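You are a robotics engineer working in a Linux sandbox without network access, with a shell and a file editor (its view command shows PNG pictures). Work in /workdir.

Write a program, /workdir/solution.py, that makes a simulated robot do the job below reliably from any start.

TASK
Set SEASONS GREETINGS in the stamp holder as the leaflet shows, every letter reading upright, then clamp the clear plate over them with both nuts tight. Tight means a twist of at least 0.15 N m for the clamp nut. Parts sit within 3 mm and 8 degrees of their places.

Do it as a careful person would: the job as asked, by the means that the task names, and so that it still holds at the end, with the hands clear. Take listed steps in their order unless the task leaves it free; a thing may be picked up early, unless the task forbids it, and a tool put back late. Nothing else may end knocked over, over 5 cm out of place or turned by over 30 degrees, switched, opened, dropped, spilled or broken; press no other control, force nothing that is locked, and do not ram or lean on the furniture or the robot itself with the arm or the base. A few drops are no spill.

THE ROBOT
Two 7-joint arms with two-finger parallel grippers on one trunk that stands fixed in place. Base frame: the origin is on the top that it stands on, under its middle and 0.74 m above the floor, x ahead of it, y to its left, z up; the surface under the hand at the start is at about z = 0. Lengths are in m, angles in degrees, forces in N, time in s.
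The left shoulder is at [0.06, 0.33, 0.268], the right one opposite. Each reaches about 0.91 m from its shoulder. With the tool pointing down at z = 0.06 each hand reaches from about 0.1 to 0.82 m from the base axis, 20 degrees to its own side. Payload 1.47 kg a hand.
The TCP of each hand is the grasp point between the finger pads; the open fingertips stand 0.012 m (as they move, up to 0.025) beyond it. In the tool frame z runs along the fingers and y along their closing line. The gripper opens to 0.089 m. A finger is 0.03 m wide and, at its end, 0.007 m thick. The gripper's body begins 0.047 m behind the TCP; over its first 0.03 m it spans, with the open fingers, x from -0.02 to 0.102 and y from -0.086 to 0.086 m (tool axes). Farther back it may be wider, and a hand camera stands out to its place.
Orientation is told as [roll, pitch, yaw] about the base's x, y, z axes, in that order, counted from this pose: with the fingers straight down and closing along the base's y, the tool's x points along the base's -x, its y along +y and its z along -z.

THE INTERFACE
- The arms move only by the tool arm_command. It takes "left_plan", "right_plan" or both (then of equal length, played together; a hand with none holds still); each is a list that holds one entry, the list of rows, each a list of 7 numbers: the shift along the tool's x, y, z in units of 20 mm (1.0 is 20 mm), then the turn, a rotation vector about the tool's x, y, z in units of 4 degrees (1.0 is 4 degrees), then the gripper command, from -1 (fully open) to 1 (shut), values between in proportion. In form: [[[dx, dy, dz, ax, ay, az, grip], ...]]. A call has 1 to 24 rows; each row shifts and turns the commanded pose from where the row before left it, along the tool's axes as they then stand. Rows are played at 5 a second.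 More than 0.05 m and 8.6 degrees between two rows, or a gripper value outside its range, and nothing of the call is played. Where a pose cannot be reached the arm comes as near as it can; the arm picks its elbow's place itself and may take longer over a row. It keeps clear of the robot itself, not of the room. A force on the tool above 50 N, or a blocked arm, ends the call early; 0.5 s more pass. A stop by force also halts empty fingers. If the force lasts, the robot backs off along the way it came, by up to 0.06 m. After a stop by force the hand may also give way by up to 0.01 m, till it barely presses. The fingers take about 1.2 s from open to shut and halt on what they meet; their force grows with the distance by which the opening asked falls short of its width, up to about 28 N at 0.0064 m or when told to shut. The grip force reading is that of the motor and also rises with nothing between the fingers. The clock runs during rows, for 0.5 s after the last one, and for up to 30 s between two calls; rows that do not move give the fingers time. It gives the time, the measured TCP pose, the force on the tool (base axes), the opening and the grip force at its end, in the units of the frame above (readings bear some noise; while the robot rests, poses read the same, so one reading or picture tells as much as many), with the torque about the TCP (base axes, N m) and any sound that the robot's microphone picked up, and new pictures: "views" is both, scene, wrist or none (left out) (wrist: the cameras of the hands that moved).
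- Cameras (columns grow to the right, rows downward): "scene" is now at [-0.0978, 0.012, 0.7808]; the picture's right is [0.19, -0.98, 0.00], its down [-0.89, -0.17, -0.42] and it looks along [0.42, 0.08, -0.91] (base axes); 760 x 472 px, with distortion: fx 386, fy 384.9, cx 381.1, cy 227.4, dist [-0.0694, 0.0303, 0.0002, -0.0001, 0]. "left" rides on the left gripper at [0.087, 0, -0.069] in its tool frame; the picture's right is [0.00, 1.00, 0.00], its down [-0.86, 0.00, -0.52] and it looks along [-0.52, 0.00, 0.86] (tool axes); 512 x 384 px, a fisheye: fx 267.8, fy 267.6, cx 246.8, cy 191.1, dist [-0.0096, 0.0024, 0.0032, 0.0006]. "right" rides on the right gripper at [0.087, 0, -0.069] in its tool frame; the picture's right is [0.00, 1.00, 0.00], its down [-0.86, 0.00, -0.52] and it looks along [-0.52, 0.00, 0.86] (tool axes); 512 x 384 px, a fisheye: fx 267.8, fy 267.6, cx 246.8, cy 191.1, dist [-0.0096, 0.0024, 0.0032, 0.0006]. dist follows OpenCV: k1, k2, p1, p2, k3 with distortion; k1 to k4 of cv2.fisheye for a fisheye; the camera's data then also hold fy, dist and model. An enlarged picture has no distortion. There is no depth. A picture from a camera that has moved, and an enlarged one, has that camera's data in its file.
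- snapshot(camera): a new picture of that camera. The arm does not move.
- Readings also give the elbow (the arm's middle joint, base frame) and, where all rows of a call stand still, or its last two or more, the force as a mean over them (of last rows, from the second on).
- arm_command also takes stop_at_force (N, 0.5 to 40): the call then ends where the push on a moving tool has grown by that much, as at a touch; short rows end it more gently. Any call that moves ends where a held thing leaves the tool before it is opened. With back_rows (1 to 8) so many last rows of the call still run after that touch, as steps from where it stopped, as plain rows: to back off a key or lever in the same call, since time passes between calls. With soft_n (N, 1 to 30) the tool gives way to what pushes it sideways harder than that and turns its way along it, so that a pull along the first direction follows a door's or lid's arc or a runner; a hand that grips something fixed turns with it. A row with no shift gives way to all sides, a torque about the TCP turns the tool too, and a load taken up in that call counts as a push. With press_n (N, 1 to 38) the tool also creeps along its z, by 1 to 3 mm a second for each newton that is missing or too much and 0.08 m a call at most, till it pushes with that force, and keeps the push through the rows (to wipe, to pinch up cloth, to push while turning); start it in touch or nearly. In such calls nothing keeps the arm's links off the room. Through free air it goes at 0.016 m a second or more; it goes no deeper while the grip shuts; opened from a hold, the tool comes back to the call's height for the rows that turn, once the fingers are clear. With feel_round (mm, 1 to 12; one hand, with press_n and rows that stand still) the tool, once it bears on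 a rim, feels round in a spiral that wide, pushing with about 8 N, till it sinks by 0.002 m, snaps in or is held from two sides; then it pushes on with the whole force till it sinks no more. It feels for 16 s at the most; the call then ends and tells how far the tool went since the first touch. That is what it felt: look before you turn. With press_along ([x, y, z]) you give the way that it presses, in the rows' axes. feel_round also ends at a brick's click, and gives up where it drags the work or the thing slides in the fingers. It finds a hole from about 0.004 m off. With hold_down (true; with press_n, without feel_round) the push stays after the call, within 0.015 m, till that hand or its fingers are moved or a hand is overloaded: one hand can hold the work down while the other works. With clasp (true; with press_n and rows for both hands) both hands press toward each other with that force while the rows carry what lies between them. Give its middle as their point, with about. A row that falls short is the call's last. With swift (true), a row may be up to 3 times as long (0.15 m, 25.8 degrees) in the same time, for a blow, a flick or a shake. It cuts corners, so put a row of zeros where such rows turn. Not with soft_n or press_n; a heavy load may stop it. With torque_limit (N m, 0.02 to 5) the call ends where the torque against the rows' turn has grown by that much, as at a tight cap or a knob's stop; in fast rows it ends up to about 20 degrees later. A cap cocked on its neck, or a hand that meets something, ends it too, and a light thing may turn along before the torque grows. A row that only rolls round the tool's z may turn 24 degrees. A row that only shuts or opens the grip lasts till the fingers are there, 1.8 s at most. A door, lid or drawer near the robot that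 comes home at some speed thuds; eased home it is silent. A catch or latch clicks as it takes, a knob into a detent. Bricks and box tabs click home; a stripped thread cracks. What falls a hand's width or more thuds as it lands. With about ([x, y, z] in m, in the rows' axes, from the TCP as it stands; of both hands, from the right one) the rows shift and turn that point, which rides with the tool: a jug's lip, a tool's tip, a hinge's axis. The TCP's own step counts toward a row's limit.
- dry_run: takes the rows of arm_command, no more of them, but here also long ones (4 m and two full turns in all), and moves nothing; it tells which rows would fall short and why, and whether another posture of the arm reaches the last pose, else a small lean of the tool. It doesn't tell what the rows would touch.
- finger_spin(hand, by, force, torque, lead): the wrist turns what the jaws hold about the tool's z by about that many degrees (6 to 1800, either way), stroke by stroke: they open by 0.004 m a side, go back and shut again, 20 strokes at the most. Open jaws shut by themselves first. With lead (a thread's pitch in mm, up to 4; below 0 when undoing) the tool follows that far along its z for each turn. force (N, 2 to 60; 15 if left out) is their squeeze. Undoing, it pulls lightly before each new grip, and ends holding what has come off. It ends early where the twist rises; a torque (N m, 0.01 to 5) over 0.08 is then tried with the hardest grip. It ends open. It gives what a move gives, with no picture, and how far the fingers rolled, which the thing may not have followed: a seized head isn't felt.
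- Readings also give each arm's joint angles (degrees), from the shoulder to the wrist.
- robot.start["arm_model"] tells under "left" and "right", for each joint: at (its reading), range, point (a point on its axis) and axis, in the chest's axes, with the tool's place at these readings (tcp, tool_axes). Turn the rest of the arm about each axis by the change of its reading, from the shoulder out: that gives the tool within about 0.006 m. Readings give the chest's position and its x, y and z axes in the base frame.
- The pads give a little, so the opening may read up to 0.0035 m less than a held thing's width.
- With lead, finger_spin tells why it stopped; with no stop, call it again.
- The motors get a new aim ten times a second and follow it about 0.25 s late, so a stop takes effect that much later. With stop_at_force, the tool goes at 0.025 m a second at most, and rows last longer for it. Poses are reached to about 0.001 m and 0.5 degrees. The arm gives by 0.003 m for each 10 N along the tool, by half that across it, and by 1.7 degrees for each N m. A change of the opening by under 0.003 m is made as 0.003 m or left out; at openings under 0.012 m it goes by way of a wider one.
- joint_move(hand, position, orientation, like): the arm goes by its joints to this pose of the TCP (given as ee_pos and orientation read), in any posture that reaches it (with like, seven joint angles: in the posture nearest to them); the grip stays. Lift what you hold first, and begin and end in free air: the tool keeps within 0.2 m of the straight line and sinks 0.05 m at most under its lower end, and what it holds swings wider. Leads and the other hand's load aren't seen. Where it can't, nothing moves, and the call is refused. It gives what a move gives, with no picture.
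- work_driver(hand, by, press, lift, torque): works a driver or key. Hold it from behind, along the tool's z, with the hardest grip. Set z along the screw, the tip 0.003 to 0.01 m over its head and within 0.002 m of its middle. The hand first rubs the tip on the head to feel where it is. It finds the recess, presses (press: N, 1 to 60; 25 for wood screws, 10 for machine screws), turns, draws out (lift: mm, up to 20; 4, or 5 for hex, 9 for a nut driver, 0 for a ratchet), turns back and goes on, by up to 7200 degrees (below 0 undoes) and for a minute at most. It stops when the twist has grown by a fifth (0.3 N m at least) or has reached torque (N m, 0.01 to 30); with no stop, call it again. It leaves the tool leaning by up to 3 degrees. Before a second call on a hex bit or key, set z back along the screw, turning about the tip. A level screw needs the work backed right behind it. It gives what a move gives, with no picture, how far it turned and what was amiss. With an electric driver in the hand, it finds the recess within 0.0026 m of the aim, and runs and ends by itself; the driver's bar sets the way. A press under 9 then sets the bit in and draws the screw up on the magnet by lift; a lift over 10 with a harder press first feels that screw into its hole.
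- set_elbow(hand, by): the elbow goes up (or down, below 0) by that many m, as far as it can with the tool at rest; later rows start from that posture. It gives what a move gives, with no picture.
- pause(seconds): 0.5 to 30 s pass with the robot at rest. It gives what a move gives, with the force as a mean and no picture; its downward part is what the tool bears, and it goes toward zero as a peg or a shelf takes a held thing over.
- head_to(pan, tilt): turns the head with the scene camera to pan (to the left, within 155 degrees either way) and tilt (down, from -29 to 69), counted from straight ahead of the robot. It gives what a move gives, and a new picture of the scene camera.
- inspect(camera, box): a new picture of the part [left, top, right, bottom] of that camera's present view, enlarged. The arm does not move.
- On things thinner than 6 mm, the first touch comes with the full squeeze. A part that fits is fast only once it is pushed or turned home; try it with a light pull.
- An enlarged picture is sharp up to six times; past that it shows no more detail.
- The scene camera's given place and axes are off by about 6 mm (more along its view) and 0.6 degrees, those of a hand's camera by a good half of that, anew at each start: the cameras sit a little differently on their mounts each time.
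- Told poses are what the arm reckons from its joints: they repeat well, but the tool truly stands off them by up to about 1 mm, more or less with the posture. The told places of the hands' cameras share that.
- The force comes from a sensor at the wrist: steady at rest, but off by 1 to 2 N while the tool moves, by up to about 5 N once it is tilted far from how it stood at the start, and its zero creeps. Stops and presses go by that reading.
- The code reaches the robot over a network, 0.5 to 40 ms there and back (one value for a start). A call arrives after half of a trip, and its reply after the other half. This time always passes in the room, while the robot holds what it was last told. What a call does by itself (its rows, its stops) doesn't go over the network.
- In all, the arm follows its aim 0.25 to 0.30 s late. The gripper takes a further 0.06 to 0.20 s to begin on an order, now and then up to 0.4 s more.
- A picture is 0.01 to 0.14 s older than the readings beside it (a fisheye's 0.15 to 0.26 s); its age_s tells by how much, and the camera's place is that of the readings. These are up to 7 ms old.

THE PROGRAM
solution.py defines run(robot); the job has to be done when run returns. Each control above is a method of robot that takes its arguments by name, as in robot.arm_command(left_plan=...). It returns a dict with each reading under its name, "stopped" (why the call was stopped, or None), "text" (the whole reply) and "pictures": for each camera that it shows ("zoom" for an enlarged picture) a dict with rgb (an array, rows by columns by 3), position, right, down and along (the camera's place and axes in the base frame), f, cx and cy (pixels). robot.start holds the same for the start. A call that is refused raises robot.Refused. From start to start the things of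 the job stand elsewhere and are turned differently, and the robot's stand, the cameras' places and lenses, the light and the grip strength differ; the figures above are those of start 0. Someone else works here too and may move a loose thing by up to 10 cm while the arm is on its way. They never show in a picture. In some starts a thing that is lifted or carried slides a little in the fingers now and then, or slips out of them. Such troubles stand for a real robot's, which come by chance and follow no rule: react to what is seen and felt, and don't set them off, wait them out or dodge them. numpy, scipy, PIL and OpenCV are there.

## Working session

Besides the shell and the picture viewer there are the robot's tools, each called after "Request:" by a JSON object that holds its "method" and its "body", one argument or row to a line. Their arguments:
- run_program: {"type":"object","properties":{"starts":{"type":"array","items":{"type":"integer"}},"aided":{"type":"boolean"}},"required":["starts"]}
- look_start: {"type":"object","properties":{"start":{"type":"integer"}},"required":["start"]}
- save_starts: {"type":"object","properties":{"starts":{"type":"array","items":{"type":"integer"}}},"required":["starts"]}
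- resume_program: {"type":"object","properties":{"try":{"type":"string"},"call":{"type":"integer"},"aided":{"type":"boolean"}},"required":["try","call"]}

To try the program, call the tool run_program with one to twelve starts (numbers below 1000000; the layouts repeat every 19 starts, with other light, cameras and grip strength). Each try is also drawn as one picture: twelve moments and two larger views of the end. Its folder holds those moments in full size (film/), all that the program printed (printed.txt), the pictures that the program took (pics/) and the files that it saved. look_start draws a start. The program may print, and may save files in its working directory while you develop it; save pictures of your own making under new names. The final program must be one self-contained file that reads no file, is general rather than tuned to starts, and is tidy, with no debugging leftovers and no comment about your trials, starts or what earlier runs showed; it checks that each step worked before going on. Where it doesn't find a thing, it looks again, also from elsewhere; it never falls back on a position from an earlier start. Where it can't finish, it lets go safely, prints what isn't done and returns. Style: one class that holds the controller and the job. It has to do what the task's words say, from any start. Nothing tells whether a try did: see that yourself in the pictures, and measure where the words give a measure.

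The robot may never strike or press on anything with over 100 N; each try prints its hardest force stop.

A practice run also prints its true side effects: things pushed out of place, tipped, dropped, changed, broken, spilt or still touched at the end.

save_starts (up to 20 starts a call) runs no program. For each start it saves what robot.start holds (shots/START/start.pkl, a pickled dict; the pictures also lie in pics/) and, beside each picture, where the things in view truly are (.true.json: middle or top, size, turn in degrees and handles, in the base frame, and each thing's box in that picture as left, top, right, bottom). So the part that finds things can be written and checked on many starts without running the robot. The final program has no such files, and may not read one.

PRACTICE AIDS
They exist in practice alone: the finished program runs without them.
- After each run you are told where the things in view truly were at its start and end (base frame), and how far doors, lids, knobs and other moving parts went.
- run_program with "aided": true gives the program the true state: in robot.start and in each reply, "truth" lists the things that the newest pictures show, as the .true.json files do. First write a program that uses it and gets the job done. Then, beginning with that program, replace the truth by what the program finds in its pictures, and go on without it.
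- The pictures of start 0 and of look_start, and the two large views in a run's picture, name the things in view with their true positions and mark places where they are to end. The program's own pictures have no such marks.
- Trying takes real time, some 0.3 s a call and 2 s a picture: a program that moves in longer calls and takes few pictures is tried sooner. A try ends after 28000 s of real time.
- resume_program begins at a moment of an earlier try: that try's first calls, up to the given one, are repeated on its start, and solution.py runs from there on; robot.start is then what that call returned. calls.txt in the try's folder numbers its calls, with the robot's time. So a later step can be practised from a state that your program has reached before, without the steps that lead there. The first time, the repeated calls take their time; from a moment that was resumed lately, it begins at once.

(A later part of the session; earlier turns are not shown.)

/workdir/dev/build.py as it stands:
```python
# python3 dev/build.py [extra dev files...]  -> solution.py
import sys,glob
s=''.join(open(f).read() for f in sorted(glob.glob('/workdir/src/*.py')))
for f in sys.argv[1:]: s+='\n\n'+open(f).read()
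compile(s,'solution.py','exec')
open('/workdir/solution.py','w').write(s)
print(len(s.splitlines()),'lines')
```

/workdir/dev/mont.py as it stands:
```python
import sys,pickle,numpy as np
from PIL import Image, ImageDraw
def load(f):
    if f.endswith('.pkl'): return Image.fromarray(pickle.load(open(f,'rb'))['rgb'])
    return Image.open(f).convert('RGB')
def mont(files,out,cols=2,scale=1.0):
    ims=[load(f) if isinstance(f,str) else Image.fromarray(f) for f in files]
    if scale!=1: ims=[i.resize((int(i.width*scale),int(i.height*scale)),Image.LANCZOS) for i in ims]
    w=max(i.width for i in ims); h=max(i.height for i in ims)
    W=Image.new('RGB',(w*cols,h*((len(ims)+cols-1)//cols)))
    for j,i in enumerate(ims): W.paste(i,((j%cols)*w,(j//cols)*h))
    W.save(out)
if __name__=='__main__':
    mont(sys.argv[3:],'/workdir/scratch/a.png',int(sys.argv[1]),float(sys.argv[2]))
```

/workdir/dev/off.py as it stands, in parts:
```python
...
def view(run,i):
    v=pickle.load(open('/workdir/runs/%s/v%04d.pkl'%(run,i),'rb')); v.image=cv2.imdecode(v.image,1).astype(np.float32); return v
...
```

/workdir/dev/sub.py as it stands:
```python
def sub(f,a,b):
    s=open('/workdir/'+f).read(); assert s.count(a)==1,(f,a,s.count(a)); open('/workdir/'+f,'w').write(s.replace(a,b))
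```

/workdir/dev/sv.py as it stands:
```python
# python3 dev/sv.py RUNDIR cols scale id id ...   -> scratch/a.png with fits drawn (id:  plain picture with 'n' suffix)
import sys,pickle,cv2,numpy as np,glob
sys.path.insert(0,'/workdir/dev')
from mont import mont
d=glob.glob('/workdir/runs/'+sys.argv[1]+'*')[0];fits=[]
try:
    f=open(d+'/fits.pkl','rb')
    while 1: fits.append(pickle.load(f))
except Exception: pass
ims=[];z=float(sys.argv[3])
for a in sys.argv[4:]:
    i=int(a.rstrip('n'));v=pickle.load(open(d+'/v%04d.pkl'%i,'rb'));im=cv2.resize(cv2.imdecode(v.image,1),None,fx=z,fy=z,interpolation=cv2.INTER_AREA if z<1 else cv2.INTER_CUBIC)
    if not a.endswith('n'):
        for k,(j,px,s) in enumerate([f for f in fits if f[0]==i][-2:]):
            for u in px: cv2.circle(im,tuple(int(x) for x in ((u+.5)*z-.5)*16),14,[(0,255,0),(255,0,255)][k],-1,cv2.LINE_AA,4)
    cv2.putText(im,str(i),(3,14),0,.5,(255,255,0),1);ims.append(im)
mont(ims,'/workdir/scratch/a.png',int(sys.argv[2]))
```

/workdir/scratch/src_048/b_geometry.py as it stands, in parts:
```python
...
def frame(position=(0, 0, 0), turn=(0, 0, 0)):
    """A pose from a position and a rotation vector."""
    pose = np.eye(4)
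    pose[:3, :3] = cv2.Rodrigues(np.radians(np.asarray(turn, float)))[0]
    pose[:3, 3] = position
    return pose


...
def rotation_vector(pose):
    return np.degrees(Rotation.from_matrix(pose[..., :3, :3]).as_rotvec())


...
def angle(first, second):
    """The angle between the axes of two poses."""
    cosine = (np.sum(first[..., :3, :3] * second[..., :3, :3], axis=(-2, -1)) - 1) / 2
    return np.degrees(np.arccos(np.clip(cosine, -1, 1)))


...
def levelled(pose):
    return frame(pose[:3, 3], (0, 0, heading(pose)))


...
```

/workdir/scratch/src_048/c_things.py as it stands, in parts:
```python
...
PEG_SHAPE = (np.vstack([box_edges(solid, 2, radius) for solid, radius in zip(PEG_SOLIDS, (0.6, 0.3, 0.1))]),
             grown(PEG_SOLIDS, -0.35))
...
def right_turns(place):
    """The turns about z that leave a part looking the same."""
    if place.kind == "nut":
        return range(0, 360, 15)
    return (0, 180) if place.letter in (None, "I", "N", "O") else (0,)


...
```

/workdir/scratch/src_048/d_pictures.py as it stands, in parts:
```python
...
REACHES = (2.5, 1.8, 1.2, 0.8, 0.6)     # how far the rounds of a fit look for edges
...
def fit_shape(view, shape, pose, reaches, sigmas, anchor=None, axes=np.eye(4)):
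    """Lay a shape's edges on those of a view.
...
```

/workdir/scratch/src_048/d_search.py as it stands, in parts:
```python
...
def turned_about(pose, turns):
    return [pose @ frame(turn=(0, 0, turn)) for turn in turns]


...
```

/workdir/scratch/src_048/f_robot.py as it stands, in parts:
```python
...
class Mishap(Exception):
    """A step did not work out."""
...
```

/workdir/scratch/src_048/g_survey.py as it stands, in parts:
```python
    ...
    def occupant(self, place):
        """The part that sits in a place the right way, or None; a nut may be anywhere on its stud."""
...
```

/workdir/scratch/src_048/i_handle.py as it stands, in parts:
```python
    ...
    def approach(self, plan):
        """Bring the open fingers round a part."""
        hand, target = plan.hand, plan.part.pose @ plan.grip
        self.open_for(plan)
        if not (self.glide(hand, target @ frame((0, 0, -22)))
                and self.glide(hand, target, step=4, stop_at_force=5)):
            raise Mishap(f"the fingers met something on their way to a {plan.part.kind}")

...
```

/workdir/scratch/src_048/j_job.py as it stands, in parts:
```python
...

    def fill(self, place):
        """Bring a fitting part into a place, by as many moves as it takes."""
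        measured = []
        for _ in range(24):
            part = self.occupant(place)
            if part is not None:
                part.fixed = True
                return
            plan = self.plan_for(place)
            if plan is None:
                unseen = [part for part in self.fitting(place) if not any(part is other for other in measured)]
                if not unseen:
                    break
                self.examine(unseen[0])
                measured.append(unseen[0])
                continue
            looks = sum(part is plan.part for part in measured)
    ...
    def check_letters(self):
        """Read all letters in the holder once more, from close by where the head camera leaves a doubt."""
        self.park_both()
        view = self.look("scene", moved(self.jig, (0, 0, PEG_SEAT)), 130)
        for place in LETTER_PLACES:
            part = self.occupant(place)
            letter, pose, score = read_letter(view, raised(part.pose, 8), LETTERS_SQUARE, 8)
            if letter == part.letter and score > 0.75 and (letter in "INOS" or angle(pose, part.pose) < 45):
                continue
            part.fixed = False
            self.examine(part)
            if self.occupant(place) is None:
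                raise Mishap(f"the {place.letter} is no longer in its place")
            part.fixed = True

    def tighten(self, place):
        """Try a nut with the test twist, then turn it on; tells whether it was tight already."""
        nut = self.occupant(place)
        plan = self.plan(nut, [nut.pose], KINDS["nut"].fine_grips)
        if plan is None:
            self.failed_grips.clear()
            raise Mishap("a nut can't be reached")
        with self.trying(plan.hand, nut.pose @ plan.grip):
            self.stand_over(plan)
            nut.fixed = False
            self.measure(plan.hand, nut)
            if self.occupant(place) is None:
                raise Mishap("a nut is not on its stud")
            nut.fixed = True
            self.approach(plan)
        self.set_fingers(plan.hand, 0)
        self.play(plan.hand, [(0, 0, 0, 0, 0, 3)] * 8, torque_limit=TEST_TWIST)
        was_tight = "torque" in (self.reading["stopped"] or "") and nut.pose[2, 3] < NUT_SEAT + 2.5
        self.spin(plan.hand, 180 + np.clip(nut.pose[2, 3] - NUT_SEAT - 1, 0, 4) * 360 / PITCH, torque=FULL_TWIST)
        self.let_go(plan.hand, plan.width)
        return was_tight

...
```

View /workdir/scratch/a.png

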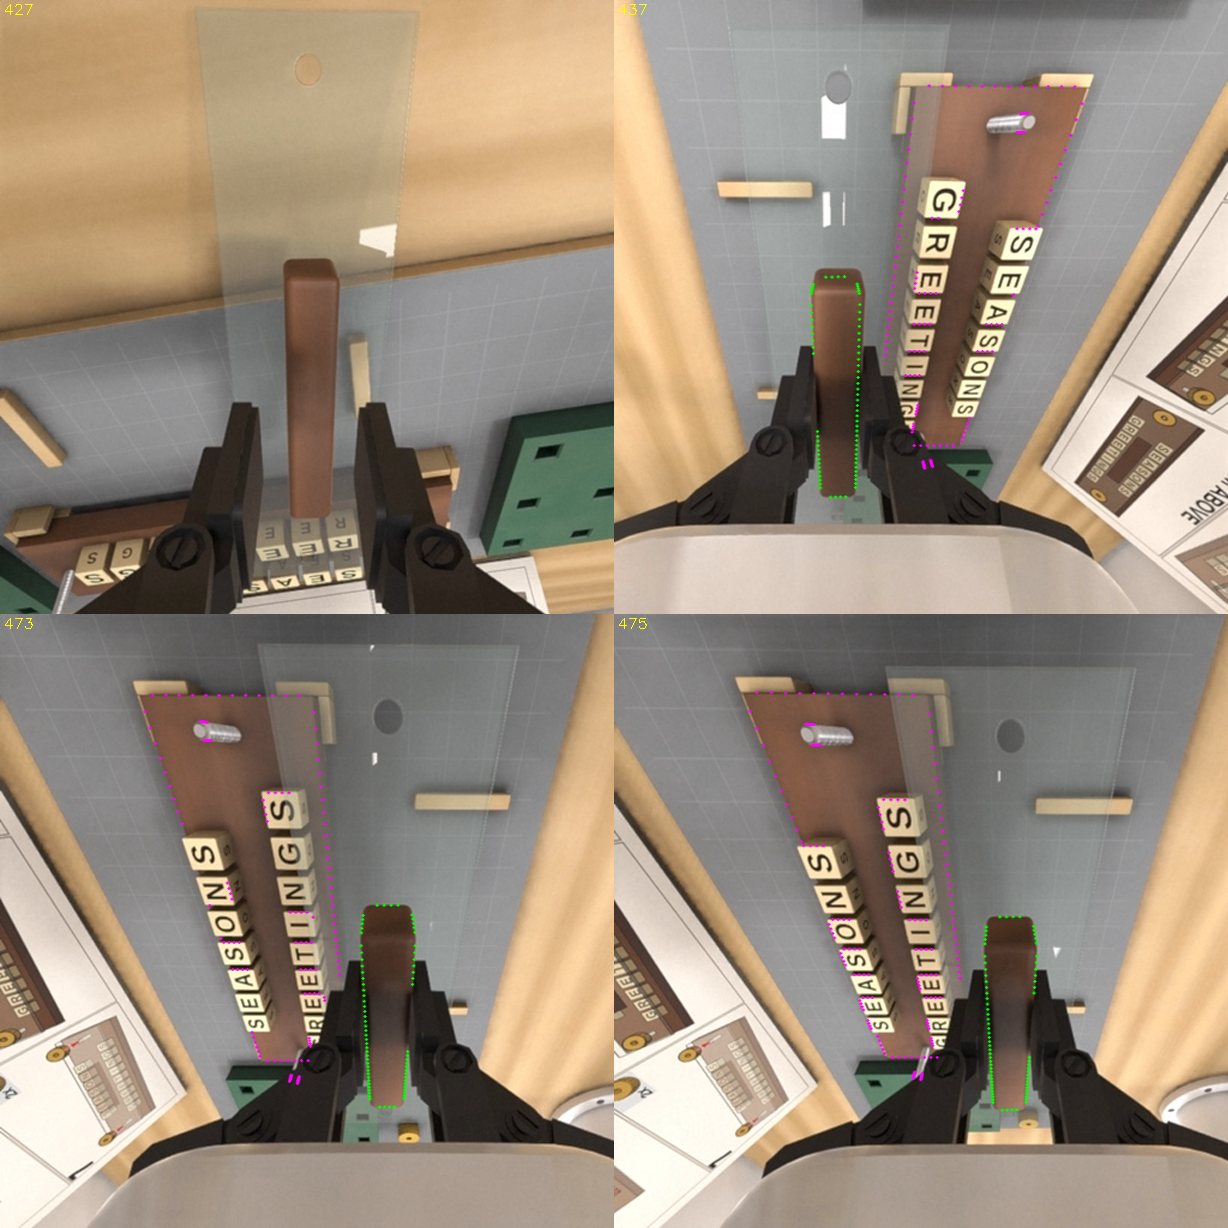

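```bash
cd /workdir && cat > /tmp/e1.py <<'EOF'
exec(open('dev/sub.py').read())
sub('src/j_job.py', """        for _ in range(24):
            part = self.occupant(place)
            if part is not None:
                part.fixed = True
                return
""", """        for _ in range(16):
            if self.occupant(place) is not None:
                self.fix(place)
                return
""")
sub('src/j_job.py', """    def fill(self, place):
""", """    def fix(self, place):
        \"\"\"Note a place as filled.  It tells its part's pose better than a picture does.\"\"\"
        part = self.occupant(place)
        poses = turned_about(self.jig @ place.pose, (180, *right_turns(place)))
        part.pose, part.fixed = min(poses, key=lambda pose: angle(pose, part.pose)), True

    def fill(self, place):
""")
sub('src/j_job.py', """                raise Mishap(f"the {place.letter} is no longer in its place")
            part.fixed = True
""", """                raise Mishap(f"the {place.letter} is no longer in its place")
            self.fix(place)
""")
sub('src/j_job.py', """            nut.fixed = True
            self.approach(plan)
""", """            nut.pose, nut.fixed = levelled(nut.pose), True
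            self.approach(plan)
""")
EOF
python3 /tmp/e1.py && grep -n -A8 "^def levelled\|^def turned_about\|^def squared" src/b_geometry.py; for s in 134 136 124; do echo "== $s"; grep -v "locate\| fit \| read \|glide\|travel" runs/048_start$s/log.txt | grep -B3 -A4 "MISHAP" | cut -c1-330; done
```

```text
67:def levelled(pose):
68-    return frame(pose[:3, 3], (0, 0, heading(pose)))
69-
70-
71:def squared(pose, most):
72-    """The pose turned by less than that so that one of its axes stands plumb, or None."""
73-    axis = pose[:3, np.argmax(np.abs(pose[2, :3]))]
74-    turn = np.degrees(np.cross(axis * np.sign(axis[2]), (0, 0, 1)))
75-    return placed(frame(turn=turn) @ pose, pose[:3, 3]) if np.linalg.norm(turn) < most else None
76-
77-
78-def between(first, second, share):
79-    """The pose that lies this share of the straight way from first to second."""
== 134
 312.8   483 c209 plan E ('left', None, [433.0, 301.0, 35.0], 'tilt 45/45', [12.0, -0.0, 22.5], ('aside', [475.0, 105.0, 37.0], 0))
 319.8   492 c214 measure peg None [419.21 316.44  25.67] [  43.2 -110.5  -90. ] tilt 100 
 319.8   509 c214 plan E ('right', None, [571.0, -187.0, 8.0], 'tilt 8/8', [-9.0, -9.5, 24.0], ('aside', [380.0, -136.0, 35.0], 90))
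 344.4   530 c219 MISHAP in measure a peg is not where it was seen
 344.4   530 c219 RECOVER holds False
 351.0   569 c230 survey G(421,363,37) S(315,-117,37) N(258,371,37) plate(280,60,21) I(473,33,37) nut(161,-3,8) nut(185,121,8) T(349,357,37) peg(610,-271,8 t91) peg(432,301,35 t89)
 351.0   571 c230 plan E ('left', None, [432.0, 301.0, 35.0], 'tilt 44/45', [12.0, 0.0, 22.5], ('aside', [475.0, 105.0, 37.0], 0))
 378.7   588 c233 measure peg None [429.17 307.54  29.23] [  29.1 -129.7 -101. ] tilt 105 
--
 539.0   831 c309   stopped arm_command stopped in row 4 (left hand): the force on the tool changed  [[0.6, -0.8, 0.9], [-0.3, -0.2, -0.1]]
 541.5   835 c312 measure peg G [475.21 175.47  36.94] [-0.   0.  -0.9] tilt 0 
 541.5   870 c312 plan E None
 541.5   870 c312 MISHAP in fill no hand gets a view of a peg
 541.5   870 c312 RECOVER holds False
 560.6   920 c323 survey S(315,-117,37) plate(281,60,21) N(258,371,37) G(476,175,37) I(473,33,37) nut(161,-3,8) nut(186,121,8) T(349,357,37) peg(432,301,35 t89)
 560.6   921 c323 plan E ('left', None, [432.0, 301.0, 35.0], 'tilt 29/60', [9.0, 0.0, 24.0], ('aside', [427.0, 309.0, 54.0], 0))
 586.5   935 c326 measure peg None [432.9  300.21  34.64] [87.8 23.4 23.4] tilt 90 
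== 136
 504.5   677 c328 plan plate ('right', None, [228.0, 68.0, 14.0], 'tilt 18/0', [-15.0, 0.0, 29.0], 'FINAL')
 509.2   690 c332 measure plate None [227.23  67.27  14.47] [ -0.1 -19.1  -0. ] tilt 19 
 509.2   690 c332 plan plate ('right', None, [227.0, 67.0, 14.0], 'tilt 20/7', [-16.3, 0.0, 30.4], 'FINAL')
 517.0   696 c335 MISHAP in pick the plate is not between the fingers
 517.0   696 c335 RECOVER holds False
 523.1   763 c348 survey nut(218,-148,11 t29) plate(159,120,6) nut(219,331,13 t88)
 523.1   777 c349 plan plate ('right', None, [159.0, 120.0, 6.0], 'tilt 1/0', [-15.0, -0.0, 29.0], 'FINAL')
 556.5   793 c352 measure plate None [159.48 120.58   5.16] [-0.1  0.  -0.4] tilt 0 
== 124
 678.0   942 c370 spin left 952 {} rolled 952.0 tool [390.7 219.7  82.8] [  89.5 -155.4   -2.5] T [0.0, 0.0, 0.0] F [0.1, 0.1, 0.6]
 680.6   946 c373 measure nut None [389.96 220.31  61.16] [ 0.   0.  75.2] tilt 0 
 680.6   946 c373 plan nut None
 680.6   946 c373 MISHAP in fill no nut could be brought to its place
 680.6   946 c373 RECOVER holds False
 683.6  1050 c395 survey 
 683.6  1050 c395 plan nut None
 683.6  1050 c395 MISHAP in fill no nut could be brought to its place
 683.6  1050 c395 RECOVER holds False
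 797.4  1185 c431 survey nut(216,364,13 t90)
 797.4  1188 c431 plan nut ('left', None, [216.0, 364.0, 13.0], 'tilt 25/68', [-11.0, 0.0, 23.5], ('aside', [255.0, 75.0, 21.0], 30))
 819.6  1200 c434 measure nut None [216.36 364.55  12.49] [ 70.7 -67.1 -67.1] tilt 90 
```

```bash
cd /workdir && grep -v "locate\| fit \| read \|glide\|travel\|stopped" runs/048_start134/log.txt | awk '$1>290 && $1<625' | cut -c1-200; python3 dev/sv.py 048_start134 2 1 214 233 219 326
```

```text
 295.7   458 c197 measure peg None [557.91 360.53   8.09] [78.3 52.9 52.9] tilt 90 
 295.7   461 c197 plan E ('left', None, [558.0, 361.0, 8.0], 'tilt 0/0', [-6.0, 9.5, 20.5], ('aside', [432.0, 301.0, 35.0], 90))
 307.6   473 c204 held shift [-0.54 -0.68  0.05] [-0.4  0.9 -0. ] goal [0. 0. 0.] 
 312.8   482 c209 measure peg None [433.08 301.22  34.85] [87.8 23.2 23.2] tilt 90 
 312.8   483 c209 plan E ('left', None, [433.0, 301.0, 35.0], 'tilt 45/45', [12.0, -0.0, 22.5], ('aside', [475.0, 105.0, 37.0], 0))
 319.8   492 c214 measure peg None [419.21 316.44  25.67] [  43.2 -110.5  -90. ] tilt 100 
 319.8   509 c214 plan E ('right', None, [571.0, -187.0, 8.0], 'tilt 8/8', [-9.0, -9.5, 24.0], ('aside', [380.0, -136.0, 35.0], 90))
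 344.4   530 c219 MISHAP in measure a peg is not where it was seen
 344.4   530 c219 RECOVER holds False
 351.0   569 c230 survey G(421,363,37) S(315,-117,37) N(258,371,37) plate(280,60,21) I(473,33,37) nut(161,-3,8) nut(185,121,8) T(349,357,37) peg(610,-271,8 t91) peg(432,301,35 t89)
 351.0   571 c230 plan E ('left', None, [432.0, 301.0, 35.0], 'tilt 44/45', [12.0, 0.0, 22.5], ('aside', [475.0, 105.0, 37.0], 0))
 378.7   588 c233 measure peg None [429.17 307.54  29.23] [  29.1 -129.7 -101. ] tilt 105 
 378.7   590 c233 plan E ('left', None, [429.0, 308.0, 29.0], 'tilt 15/0', [-26.0, 0.0, 24.0], ('aside', [475.0, 114.0, 18.0], 90))
 387.8   599 c238 measure peg None [433.14 300.82  34.88] [87.8 23.  23. ] tilt 90 
 387.8   600 c238 plan E ('left', None, [433.0, 301.0, 35.0], 'tilt 45/45', [12.0, -0.0, 22.5], ('aside', [475.0, 105.0, 37.0], 0))
 396.5   608 c243 measure peg None [418.78 316.82  25.44] [  43.8 -110.7  -90.4] tilt 100 
 396.5   626 c243 plan E ('right', None, [610.0, -271.0, 8.0], 'tilt 1/0', [26.0, 0.0, 20.5], ('aside', [435.0, -193.0, 35.0], 90))
 418.8   640 c248 measure peg None [ 610.37 -271.65    7.98] [72.5 64.  64. ] tilt 90 
 418.8   642 c248 plan E ('right', None, [610.0, -272.0, 8.0], 'tilt 0/0', [26.0, 0.0, 20.5], ('aside', [435.0, -193.0, 35.0], 90))
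 429.9   654 c255 held shift [ 0.25 -0.31  0.45] [-0.   0.7 -0.1] goal [0. 0. 0.] 
 435.5   661 c260 measure peg None [ 436.41 -193.43   34.79] [81.  46.6 46.6] tilt 90 
 435.5   662 c260 plan E ('right', None, [436.0, -193.0, 35.0], 'tilt 45/45', [12.0, -0.0, 22.5], ('aside', [428.0, -189.0, 54.0], 0))
 440.8   674 c265 measure peg None [ 438.38 -194.98   34.66] [81.  46.6 46.6] tilt 90 
 440.8   675 c265 plan E ('right', None, [438.0, -195.0, 35.0], 'tilt 45/45', [12.0, -0.0, 22.5], ('aside', [428.0, -189.0, 54.0], 0))
 452.4   688 c272 held shift [ 0.07 -0.09  0.77] [ 0.  -5.3 -0. ] goal [0. 0. 0.] 
 453.7   691 c274 held shift [-0.24  0.01  0.1 ] [ 0.1  0.7 -0.1] goal [0. 0. 0.] 
 459.2   698 c279 measure peg E [ 430.67 -188.88   53.85] [-0.  -0.  60.9] tilt 0 
 459.2   698 c279 plan E ('right', 'E', [431.0, -189.0, 54.0], 'tilt 0/0', [-9.0, -0.0, 20.5], 'FINAL')
 464.7   704 c284 measure peg E [ 431.26 -189.51   53.86] [-0.   0.  61.1] tilt 0 
 464.7   704 c284 plan E ('right', 'E', [431.0, -190.0, 54.0], 'tilt 0/0', [-9.0, -0.0, 20.5], 'FINAL')
 475.1   714 c291 held shift [ 0.27 -0.    0.3 ] [-0.2 -0.5  0.1] goal [ 0.05 -0.8   0.02] 
 482.9   724 c296 measure peg E [369.02  99.91  39.89] [ 0.  -0.   0.3] tilt 0 
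 482.9   751 c296 plan E ('left', 'G', [421.0, 363.0, 37.0], 'tilt 0/0', [0.0, -0.0, 18.5], ('aside', [475.0, 175.0, 37.0], 0))
 507.7   768 c300 measure peg G [420.46 363.07  37.16] [-0.   0.  48.3] tilt 0 
 507.7   807 c300 plan E ('left', 'G', [420.0, 363.0, 37.0], 'tilt 0/0', [0.0, -0.0, 18.5], ('aside', [475.0, 175.0, 37.0], 0))
 536.1   828 c307 held shift [-0.06 -0.43  0.09] [ 0.  0. -0.] goal [0. 0. 0.] 
 541.5   835 c312 measure peg G [475.21 175.47  36.94] [-0.   0.  -0.9] tilt 0 
 541.5   870 c312 plan E None
 541.5   870 c312 MISHAP in fill no hand gets a view of a peg
 541.5   870 c312 RECOVER holds False
 560.6   920 c323 survey S(315,-117,37) plate(281,60,21) N(258,371,37) G(476,175,37) I(473,33,37) nut(161,-3,8) nut(186,121,8) T(349,357,37) peg(432,301,35 t89)
 560.6   921 c323 plan E ('left', None, [432.0, 301.0, 35.0], 'tilt 29/60', [9.0, 0.0, 24.0], ('aside', [427.0, 309.0, 54.0], 0))
 586.5   935 c326 measure peg None [432.9  300.21  34.64] [87.8 23.4 23.4] tilt 90 
 586.5   936 c326 plan E ('left', None, [433.0, 300.0, 35.0], 'tilt 30/60', [9.0, 0.0, 24.0], ('aside', [427.0, 309.0, 54.0], 0))
 599.0   947 c334 held shift [-0.62  0.05 -0.08] [0.  0.7 0.2] goal [0. 0. 0.] 
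 604.6   953 c339 measure peg E [427.83 309.09  53.84] [-0.  -0.  -0.4] tilt 0 
 604.6   953 c339 plan E ('left', 'E', [428.0, 309.0, 54.0], 'tilt 0/0', [-6.0, 0.0, 18.5], 'FINAL')
 608.7   957 c343 measure peg E [427.1  308.16  53.66] [ 0.  -0.   0.2] tilt 0 
 608.7   957 c343 plan E ('left', 'E', [427.0, 308.0, 54.0], 'tilt 0/0', [-6.0, 0.0, 18.5], 'FINAL')
 618.8   966 c351 held shift [-0.29  0.21 -0.09] [ 0.2 -0.1 -0. ] goal [0.51 0.07 0.01] 
```

View /workdir/scratch/a.png

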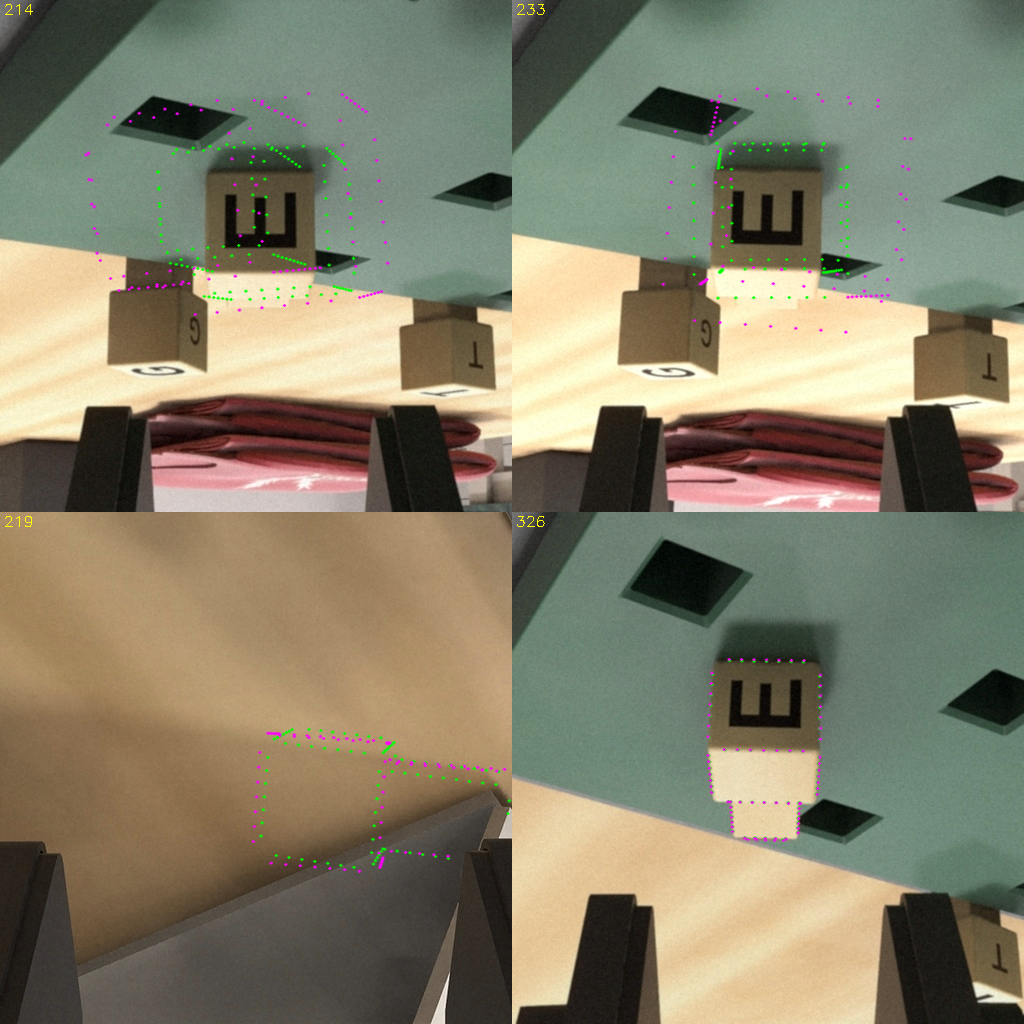

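```bash
cd /workdir && grep " c214 \| c233 \| c243 " runs/048_start134/log.txt | cut -c1-130; sed -n 1,172p src/d_search.py
```

```text
 319.8   491 c214     locate v214 sup 0.63 [432.78 300.05  28.44] [86.8 24.4 24.1]
 319.8   492 c214     locate v214 sup 0.67 [419.21 316.44  25.67] [  43.2 -110.5  -90. ]
 319.8   492 c214     fit v214 sup 0.00 [388.71 365.81   7.67] [  43.2 -110.5  -90. ]
 319.8   492 c214     fit v214 sup 0.41 [408.86 342.56  18.06] [  39.  -112.2  -98.5]
 319.8   492 c214     fit v214 sup 0.47 [432.52 297.54  32.21] [  41.  -115.7  -89.5]
 319.8   492 c214     fit v214 sup 0.41 [447.85 271.29  42.8 ] [  46.4 -110.7  -91.7]
 319.8   492 c214     fit v214 sup 0.24 [466.32 241.12  52.01] [  51.1 -114.2  -88.4]
 319.8   492 c214 measure peg None [419.21 316.44  25.67] [  43.2 -110.5  -90. ] tilt 100 
 319.8   509 c214 plan E ('right', None, [571.0, -187.0, 8.0], 'tilt 8/8', [-9.0, -9.5, 24.0], ('aside', [380.0, -136.0, 35.0], 90
 378.7   586 c233     locate v233 sup 0.50 [432.98 300.    30.  ] [ 85.2 -51.2  96.3]
 378.7   588 c233     locate v233 sup 0.55 [429.17 307.54  29.23] [  29.1 -129.7 -101. ]
 378.7   588 c233     fit v233 sup 0.00 [403.36 354.16  11.23] [  29.1 -129.7 -101. ]
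 378.7   588 c233     fit v233 sup 0.50 [414.9  329.35  21.47] [  33.6 -123.9  -97.9]
 378.7   588 c233     fit v233 sup 0.62 [439.24 287.21  35.18] [  30.9 -131.4  -93. ]
 378.7   588 c233     fit v233 sup 0.35 [452.95 264.11  46.68] [  32.3 -128.4 -100.3]
 378.7   588 c233     fit v233 sup 0.35 [467.76 236.99  56.87] [  25.  -128.1  -99.8]
 378.7   588 c233 measure peg None [429.17 307.54  29.23] [  29.1 -129.7 -101. ] tilt 105 
 378.7   590 c233 plan E ('left', None, [429.0, 308.0, 29.0], 'tilt 15/0', [-26.0, 0.0, 24.0], ('aside', [475.0, 114.0, 18.0], 90)
 396.5   606 c243     locate v243 sup 0.60 [432.34 300.93  28.67] [85.8 22.3 21.5]
 396.5   608 c243     locate v243 sup 0.62 [418.78 316.82  25.44] [  43.8 -110.7  -90.4]
 396.5   608 c243     fit v243 sup 0.00 [388.45 366.32   7.44] [  43.8 -110.7  -90.4]
 396.5   608 c243     fit v243 sup 0.35 [404.98 341.57  17.64] [  44.9 -109.9  -97.2]
 396.5   608 c243     fit v243 sup 0.46 [432.28 297.47  32.13] [  41.1 -115.9  -89.8]
 396.5   608 c243     fit v243 sup 0.35 [447.68 270.59  42.83] [  47.1 -110.1  -92.4]
 396.5   608 c243     fit v243 sup 0.23 [466.92 241.7   52.02] [  50.3 -117.2  -92.7]
 396.5   608 c243 measure peg None [418.78 316.82  25.44] [  43.8 -110.7  -90.4] tilt 100 
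 396.5   626 c243 plan E ('right', None, [610.0, -271.0, 8.0], 'tilt 1/0', [26.0, 0.0, 20.5], ('aside', [435.0, -193.0, 35.0], 90)
# ------------------------------------------------------------------------------ finding things

def hues(image):
    """How red and how yellow each pixel is."""
    logs = np.log(cv2.GaussianBlur(image, (0, 0), 1.0) + 4)
    return logs[..., 0] - logs[..., 1], logs[..., 1] - logs[..., 2]


def coloured_like(kind, image):
    red, yellow = hues(image)
    if kind == "glare":
        return (red < 0.08) & (yellow > 0.06) & (image[..., 1] > 200)
    if kind == "nut":
        return (yellow - red > 0.36) & (red > -0.06) & (red < 0.6)
    if kind == "peg":
        return (red > 0) & (yellow > 0.08) & (yellow < 0.75) & (yellow > red - 0.02)
    return (red > 0.17) & (red < 0.62) & (yellow > 0.05) & (yellow < red + 0.04)


def patches(mask, least):
    """The pixels (column, row) of each connected patch of a mask that has that many."""
    count, labels, stats, _ = cv2.connectedComponentsWithStats(mask.astype(np.uint8))
    found = []
    for label in range(1, count):
        left, top, width, height, area = stats[label]
        if area >= least:
            found.append(np.argwhere(labels[top:top + height, left:left + width] == label)[:, ::-1] + (left, top))
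    return found


def resampled(view, point, size, half):
    """The part of a view that lies round a point, with pixels of the given size."""
    scale = pixel_size(view, point) / size
    image = cv2.GaussianBlur(view.image, (0, 0), 0.4 / scale) if scale < 0.7 else view.image
    shift = np.asarray(half) - scale * project(view, point)
    image = cv2.warpAffine(image, np.c_[scale * np.eye(2), shift], (2 * half[0] + 1, 2 * half[1] + 1),
                           borderMode=cv2.BORDER_REPLICATE)
    return changed(view, image=image, f=view.f * scale, centre=view.centre * scale + shift)


def edge_evidence(image):
    """For eight directions of an edge's normal: how clearly each pixel has such an edge, from 0 to 1."""
    logs = np.log(image + 20)
    right, down = (cv2.Sobel(logs, cv2.CV_32F, *order) / 8 for order in ((1, 0), (0, 1)))
    slopes = np.array([np.linalg.norm(right * math.cos(turn) + down * math.sin(turn), axis=2)
                       for turn in np.arange(8) * np.pi / 8])
    return np.nan_to_num(np.clip((slopes - 1.2 * np.roll(slopes, 4, axis=0) - 0.012) / 0.05, 0, 1))


def search(view, shape, poses, span, kind=None, count=4):
    """Shift each of the poses across the line of sight; gives those whose edges then match best."""
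    eye, centre = view.pose[:3, 3], poses[0][:3, 3]
    half = math.ceil(1.3 * np.linalg.norm(shape[0][:, :3], axis=1).max()) + span + 2
    small = resampled(view, centre, 1.0, (half, half))
    maps = [0.5 * (layer + cv2.dilate(layer, np.ones((3, 3)))) - 0.45 for layer in edge_evidence(small.image)]
    maps.append(coloured_like(kind, small.image) - np.float32(1))
    windows = sliding_window_view(np.array(maps), (2 * span + 1, 2 * span + 1), axis=(1, 2))
    inside = KINDS[kind].inside if kind else np.zeros((0, 3))
    found = []
    for pose in poses:
        points, directions = seen_edges(shape, pose, eye)
        world = moved(pose, np.vstack([points, inside]))
        pixels = project(small, world)
        along = project(small, moved(pose, points + directions)) - pixels[:len(points)]
        layers = np.r_[np.round(np.arctan2(along[:, 0], -along[:, 1]) * 8 / np.pi) % 8, [8] * len(inside)]
        corners = np.clip(np.round(pixels) - span, 0, 2 * (half - span))
        layers, columns, rows = np.c_[layers, corners][shows(view, world)].astype(int).T
        scores = windows[layers, rows, columns].sum(axis=0)
        shift = np.array(np.unravel_index(np.argmax(scores), scores.shape))[::-1] - span
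        shift = view.pose[:3, :2] @ shift * pixel_size(small, pose[:3, 3])
        found.append((scores.max(), frame(shift) @ pose))
    return [pose for _, pose in sorted(found, key=lambda entry: -entry[0])[:count]]


def best_of(fits):
    return max(fits, key=lambda fit: fit[1])


def clearly_better(first, second, margin):
    """The second fit if its support is higher by that much, else the first."""
    return second if second[1] > first[1] + margin else first


def locate(view, shape, poses, span, sigmas, kind=None, count=4, **prior):
    """The best fit of a shape near some poses, and its support."""
    return best_of(fit_shape(view, shape, pose, REACHES, sigmas, **prior)
                   for pose in search(view, shape, poses, span, kind, count))


def turned_about(pose, turns):
    return [pose @ frame(turn=(0, 0, turn)) for turn in turns]


def brown_bars(view, height, length):
    """The poses, with y along them, of the brown patches that are about that long."""
    mask = cv2.morphologyEx(coloured_like("plate", view.image).astype(np.uint8), cv2.MORPH_OPEN, np.ones((3, 3)))
    found = []
    for pixels in patches(mask, 300):
        outline = cv2.convexHull(pixels)[:, 0]
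        points = np.array([point_at(view, pixel, height)[:2] for pixel in outline], np.float32)
        middle, sides, turn = cv2.minAreaRect(points)
        if 0.8 * length < max(sides) < 1.3 * length and min(sides) < 0.5 * length:
            turn = (turn + 90 * (sides[0] > sides[1]) + 90) % 180 - 90
            found.append(frame((*middle, 0), (0, 0, turn)))
    return found


def row_contrast(view, jig):
    """How much darker the view is at the rows' last sockets than one pitch beyond them."""
    points = moved(jig, ROW_ENDS)
    socket, wood = np.log(colours_at(cv2.GaussianBlur(view.image[..., 0], (0, 0), 1), project(view, points)) + 10)
    shown = shows(view, points[0]) & shows(view, points[1])
    return np.sum((wood - socket) * shown) / max(shown.sum(), 1)


def find_holder(view, guesses):
    """The jig's pose as this view alone shows it, or None.  Only the rows' ends tell fits one socket apart."""
    sigmas = (9, 9, 6, 0.7, 0.7, 5)
    for guess in guesses:
        poses = [pose for height in (0, -4, 4, -8, 8)
                 for pose in turned_about(raised(guess, height), (0, -1.5, 1.5, -3, 3))]
        pose, _ = locate(view, HOLDER_SHAPE, poses, 32, sigmas)
        pose = max((pose @ frame((0, shift, 0)) for shift in (-20, 0, 20)), key=lambda jig: row_contrast(view, jig))
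        pose, support = fit_shape(view, HOLDER_SHAPE, pose, REACHES, sigmas, anchor=levelled(pose))
        if support > 0.5 and row_contrast(view, pose) > 0.5:
            return pose
    return None


def find_leaflet(view, jig):
    """The leaflet's pose, from where its white meets the table's wood, or None."""
    wood = np.clip(sum(hues(view.image)), 0.2, 0.45)
    rim = np.array([(0, y, -1, 0) for y in range(-200, 201, 20)]
                   + [(x, 214 * side, 0, side) for x in range(10, 111, 10) for side in (1, -1)], float)
    outer, inner = (np.array([(*(row[:2] + away * row[2:]), 0, 1) for row in rim]) for away in (4, -4))
    shifts = np.array([frame((x, y, 1)) for x in range(120, 221, 2) for y in range(-150, 151, 3)])
    best, found = 0.1, None
    for turn in np.arange(-9, 9.1, 0.75):
        poses = jig @ shifts @ frame(turn=(0, 0, turn)) @ LEAFLET_LEAN
        outside, inside = (colours_at(wood, project(view, (poses @ points.T)[:, :3].transpose(0, 2, 1)))
                           for points in (outer, inner))
        scores = (outside - inside).mean(axis=1)
        if scores.max() > best:
            best, found = scores.max(), poses[np.argmax(scores)]
    if found is not None:
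        found, _ = fit_shape(view, LEAFLET_SHAPE, found, (4, 3, 2), (5, 5, 0.1, 0.1, 0.5, 2))
    return found


def standardised(rows):
    return unit(rows - rows.mean(axis=-1, keepdims=True))


def letter_pictures(step, turns):
    """Every letter at every turn as flattened() would show it, cut to the disc that any turn leaves on a face."""
    half = round(7.5 / step)
    disc = np.hypot(*np.ogrid[-half:half + 1, -half:half + 1]) * step < 7.3
    rows = []
    for loops, turn in itertools.product(GLYPHS.values(), turns):
        fine = np.ones((8 * half + 4, 8 * half + 4), np.float32)
        spin = frame(turn=(0, 0, turn))[:2, :2]
        cv2.fillPoly(fine, [np.round((4 * half + 1.5 - 4 / step * loop @ spin.T)[:, ::-1] * 16).astype(np.int32)
                            for loop in loops], 0, shift=4)
        rows.append(cv2.GaussianBlur(cv2.resize(fine, disc.shape, interpolation=cv2.INTER_AREA), (0, 0), 0.6)[disc])
    return SimpleNamespace(step=step, half=half, disc=disc, rows=standardised(np.array(rows)),
                           names=list(itertools.product(GLYPHS, turns)))


LETTERS_ANY_WAY = letter_pictures(0.5, range(0, 360, 5))
LETTERS_SQUARE = letter_pictures(0.2, range(0, 360, 90))
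```

```bash
cd /workdir && python3 dev/build.py dev/tail.py && cat > /tmp/t1.py <<'EOF'
exec(open('/workdir/dev/off.py').read())
P=frame((433.08,301.22,34.85),(87.8,23.2,23.2))
for i in (214,233,243,238,326):
    v=view('048_start134',i)
    for reaches,s in ((REACHES,(2,2,0.5,1,1,3)),(REACHES,(1,1,1,2,2,2)),(REACHES,(4,4,3,6,6,6))):
        p,sup=fit_shape(v,PEG_SHAPE,P,reaches,s); print(i,s,p[:3,3],rotation_vector(p),'%.2f'%sup)
EOF
python3 /tmp/t1.py; sed -n 60,171p src/d_pictures.py
```

```text
1982 lines
214 (2, 2, 0.5, 1, 1, 3) [432.1 301.6  33.9] [88.2 23.2 23. ] 0.70
214 (1, 1, 1, 2, 2, 2) [432.2 301.5  33.9] [88.5 23.1 23.1] 0.73
214 (4, 4, 3, 6, 6, 6) [431.  303.6  33.3] [88.7 23.  23.1] 0.83
233 (2, 2, 0.5, 1, 1, 3) [432.5 300.7  34.3] [88.4 23.4 23. ] 0.64
233 (1, 1, 1, 2, 2, 2) [432.3 301.1  34.2] [88.5 23.4 23. ] 0.68
233 (4, 4, 3, 6, 6, 6) [430.6 304.1  33.3] [88.8 23.2 23.5] 0.65
243 (2, 2, 0.5, 1, 1, 3) [432.1 301.2  33.9] [88.1 23.2 23. ] 0.63
243 (1, 1, 1, 2, 2, 2) [432.2 300.9  33.9] [88.4 23.2 23. ] 0.76
243 (4, 4, 3, 6, 6, 6) [430.5 303.9  33.1] [88.5 22.9 23.2] 0.77
238 (2, 2, 0.5, 1, 1, 3) [433.1 300.9  34.7] [88.1 22.7 23.3] 0.86
238 (1, 1, 1, 2, 2, 2) [433.1 301.1  34.4] [88.3 22.6 23.4] 0.85
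238 (4, 4, 3, 6, 6, 6) [433.  301.2  34.1] [88.4 22.6 23.4] 0.85
326 (2, 2, 0.5, 1, 1, 3) [432.5 300.9  34.3] [87.6 23.5 23.3] 0.80
326 (1, 1, 1, 2, 2, 2) [432.3 301.3  34. ] [87.7 23.6 23.3] 0.83
326 (4, 4, 3, 6, 6, 6) [432.  301.9  33.5] [87.8 23.6 23.3] 0.86
def plane_points(pose, half, step):
    """A grid on a pose's xy plane; as in a picture from above, rows run along -x, columns along -y."""
    x, y = (np.arange(round(h / step), -round(h / step) - 1, -1) * step for h in half)
    return moved(pose, np.stack(np.broadcast_arrays(x[:, None], y[None], 0.0), axis=-1))


def flattened(view, points):
    """The picture as it falls on a grid of points."""
    pixels = project(view, points)
    row, column = len(pixels) // 2, pixels.shape[1] // 2
    stride = np.linalg.norm(pixels[row, column] - pixels[row, column - 1])
    image = cv2.GaussianBlur(view.image, (0, 0), 0.4 * stride) if stride > 1.5 else view.image
    return colours_at(image, pixels)


def find_edges(view, points, directions, reach):
    """The picture's edge nearest to each point: its pixel, its normal and how far it is trusted."""
    size = pixel_size(view, points.mean(axis=0))
    reach = max(reach / size, 1.5)
    step = max(0.5, reach / 12, 0.12 / size)
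    pixels = project(view, points)
    tangents = unit(project(view, points + 0.1 * directions) - pixels)
    normals = tangents[:, ::-1] * (1, -1)
    count = math.ceil(reach / step) + 3
    offsets = np.arange(-count, count + 1) * step
    line = pixels[:, None] + normals[:, None] * offsets[:, None]
    spread = max(1.0, 0.3 / size)
    profile = sum(colours_at(view.image, line + tangents[:, None] * spread * k) for k in (-1, 0, 1))
    profile = np.log(profile / 3 + 20)
    slope = np.linalg.norm(profile[:, 4:] + profile[:, 3:-1] - profile[:, 1:-3] - profile[:, :-4], axis=2) / 2
    slope = np.nan_to_num(slope)
    inner, offsets = slope[:, 1:-1], offsets[3:-3]
    peaks = (inner >= slope[:, 2:]) & (inner >= slope[:, :-2])
    best = np.argmax(peaks * np.sqrt(np.minimum(inner, 0.4)) * np.exp(-(offsets / reach) ** 2), axis=1)
    rows = np.arange(len(points))
    before, at, after = slope[rows, best], slope[rows, best + 1], slope[rows, best + 2]
    fraction = np.clip(0.5 * (before - after) / (before - 2 * at + after - 1e-9), -1, 1)
    found = pixels + normals * (offsets[best] + step * fraction)[:, None]
    return found, normals, np.clip((at * peaks[rows, best] - 0.015) / 0.06, 0, 1)


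def match_edges(view, shape, pose, reach):
    """The share of a shape that the view shows, those points, and the picture's edges nearest to them."""
    points, directions = seen_edges(shape, pose, view.pose[:3, 3])
    shown = shows(view, moved(pose, points))
    if shown.sum() < 12:
        return None
    points, directions = points[shown], directions[shown] @ pose[:3, :3].T
    return (shown.mean(), points, *find_edges(view, moved(pose, points), directions, reach))


def fit_shape(view, shape, pose, reaches, sigmas, anchor=None, axes=np.eye(4)):
    """Lay a shape's edges on those of a view.

    The sigmas tell how far the shape may shift along and turn about the given axes, counted from
    the anchor.  Gives the pose and its support: the share of the shape's edges that the picture bears
    out, in the direction where that share is least.
    """
    anchor = pose if anchor is None else anchor
    eye, camera = view.pose[:3, 3], view.pose[:3, :3]
    size = pixel_size(view, pose[:3, 3])
    noise = 0.12 + 0.4 * size
    stiffness = np.kron(np.eye(2), axes[:3, :3].T) / np.asarray(sigmas, float)[:, None]
    for reach in reaches:
        matches = match_edges(view, shape, pose, reach)
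        if matches is None:
            return pose, 0.0
        share, points, found, normals, trust = matches
        for _ in range(3):
            world = moved(pose, points)
            local = (world - eye) @ camera
            error = np.sum((project(view, world) - found) * normals, axis=1) * size
            slant = -np.sum(normals * local[:, :2], axis=1) / local[:, 2]
            pull = np.column_stack([normals, slant]) @ camera.T * (view.f * size / local[:, 2:])
            jacobian = np.hstack([pull, np.radians(np.cross(world - pose[:3, 3], pull))])
            weight = trust / (1 + (error / max(noise, reach / 3)) ** 2) / (2 * noise) ** 2
            strain = stiffness @ np.r_[(pose - anchor)[:3, 3], rotation_vector(pose @ inverse(anchor))]
            step = -np.linalg.solve(jacobian.T * weight @ jacobian + stiffness.T @ stiffness,
                                    jacobian.T @ (weight * error) + stiffness.T @ strain)
            pose = placed(frame(turn=step[3:]) @ pose, pose[:3, 3] + step[:3])
    borne = trust * np.exp(-(error / (2 * noise)) ** 2)
    weakest = np.linalg.eigvals(np.linalg.solve(normals.T @ normals + 1e-3 * np.eye(2),
                                                normals.T * borne @ normals)).real.min()
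    return pose, float(weakest * min(1, 0.25 + share))


def calibrate(views, shape, seen_poses, pose, mount_sigmas, pose_sigmas):
    """How a camera sits on its mount, and the shape's pose, from where each view alone shows the shape."""
    sigmas = np.r_[mount_sigmas, pose_sigmas, np.full(3 * len(views), 0.05)]

    def solution(values):
        return frame(values[:3], values[3:6]), pose @ frame(values[6:9], values[9:12])

    def errors(values, matches):
        mount, place = solution(values)
        result = [values / sigmas]
        for view, shift, (_, points, found, normals, trust) in zip(views, values[12:].reshape(-1, 3), matches):
            camera = changed(view, pose=frame(shift) @ view.pose @ mount)
            miss = np.sum((project(camera, moved(place, points)) - found) * normals, axis=1)
            result.append(trust * miss)
        return np.concatenate(result)

    values = np.zeros(len(sigmas))
    for loss, reach in (("linear", 0.8), ("soft_l1", 1.5), ("soft_l1", 0.8)):
        matches = [match_edges(view, shape, seen, reach) for view, seen in zip(views, seen_poses)]
        values = least_squares(errors, values, loss=loss, x_scale=sigmas, max_nfev=40, args=(matches,)).x
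        mount, place = solution(values)
        seen_poses = [view.pose @ inverse(frame(shift) @ view.pose @ mount) @ place
                      for view, shift in zip(views, values[12:].reshape(-1, 3))]
    return solution(values)
```

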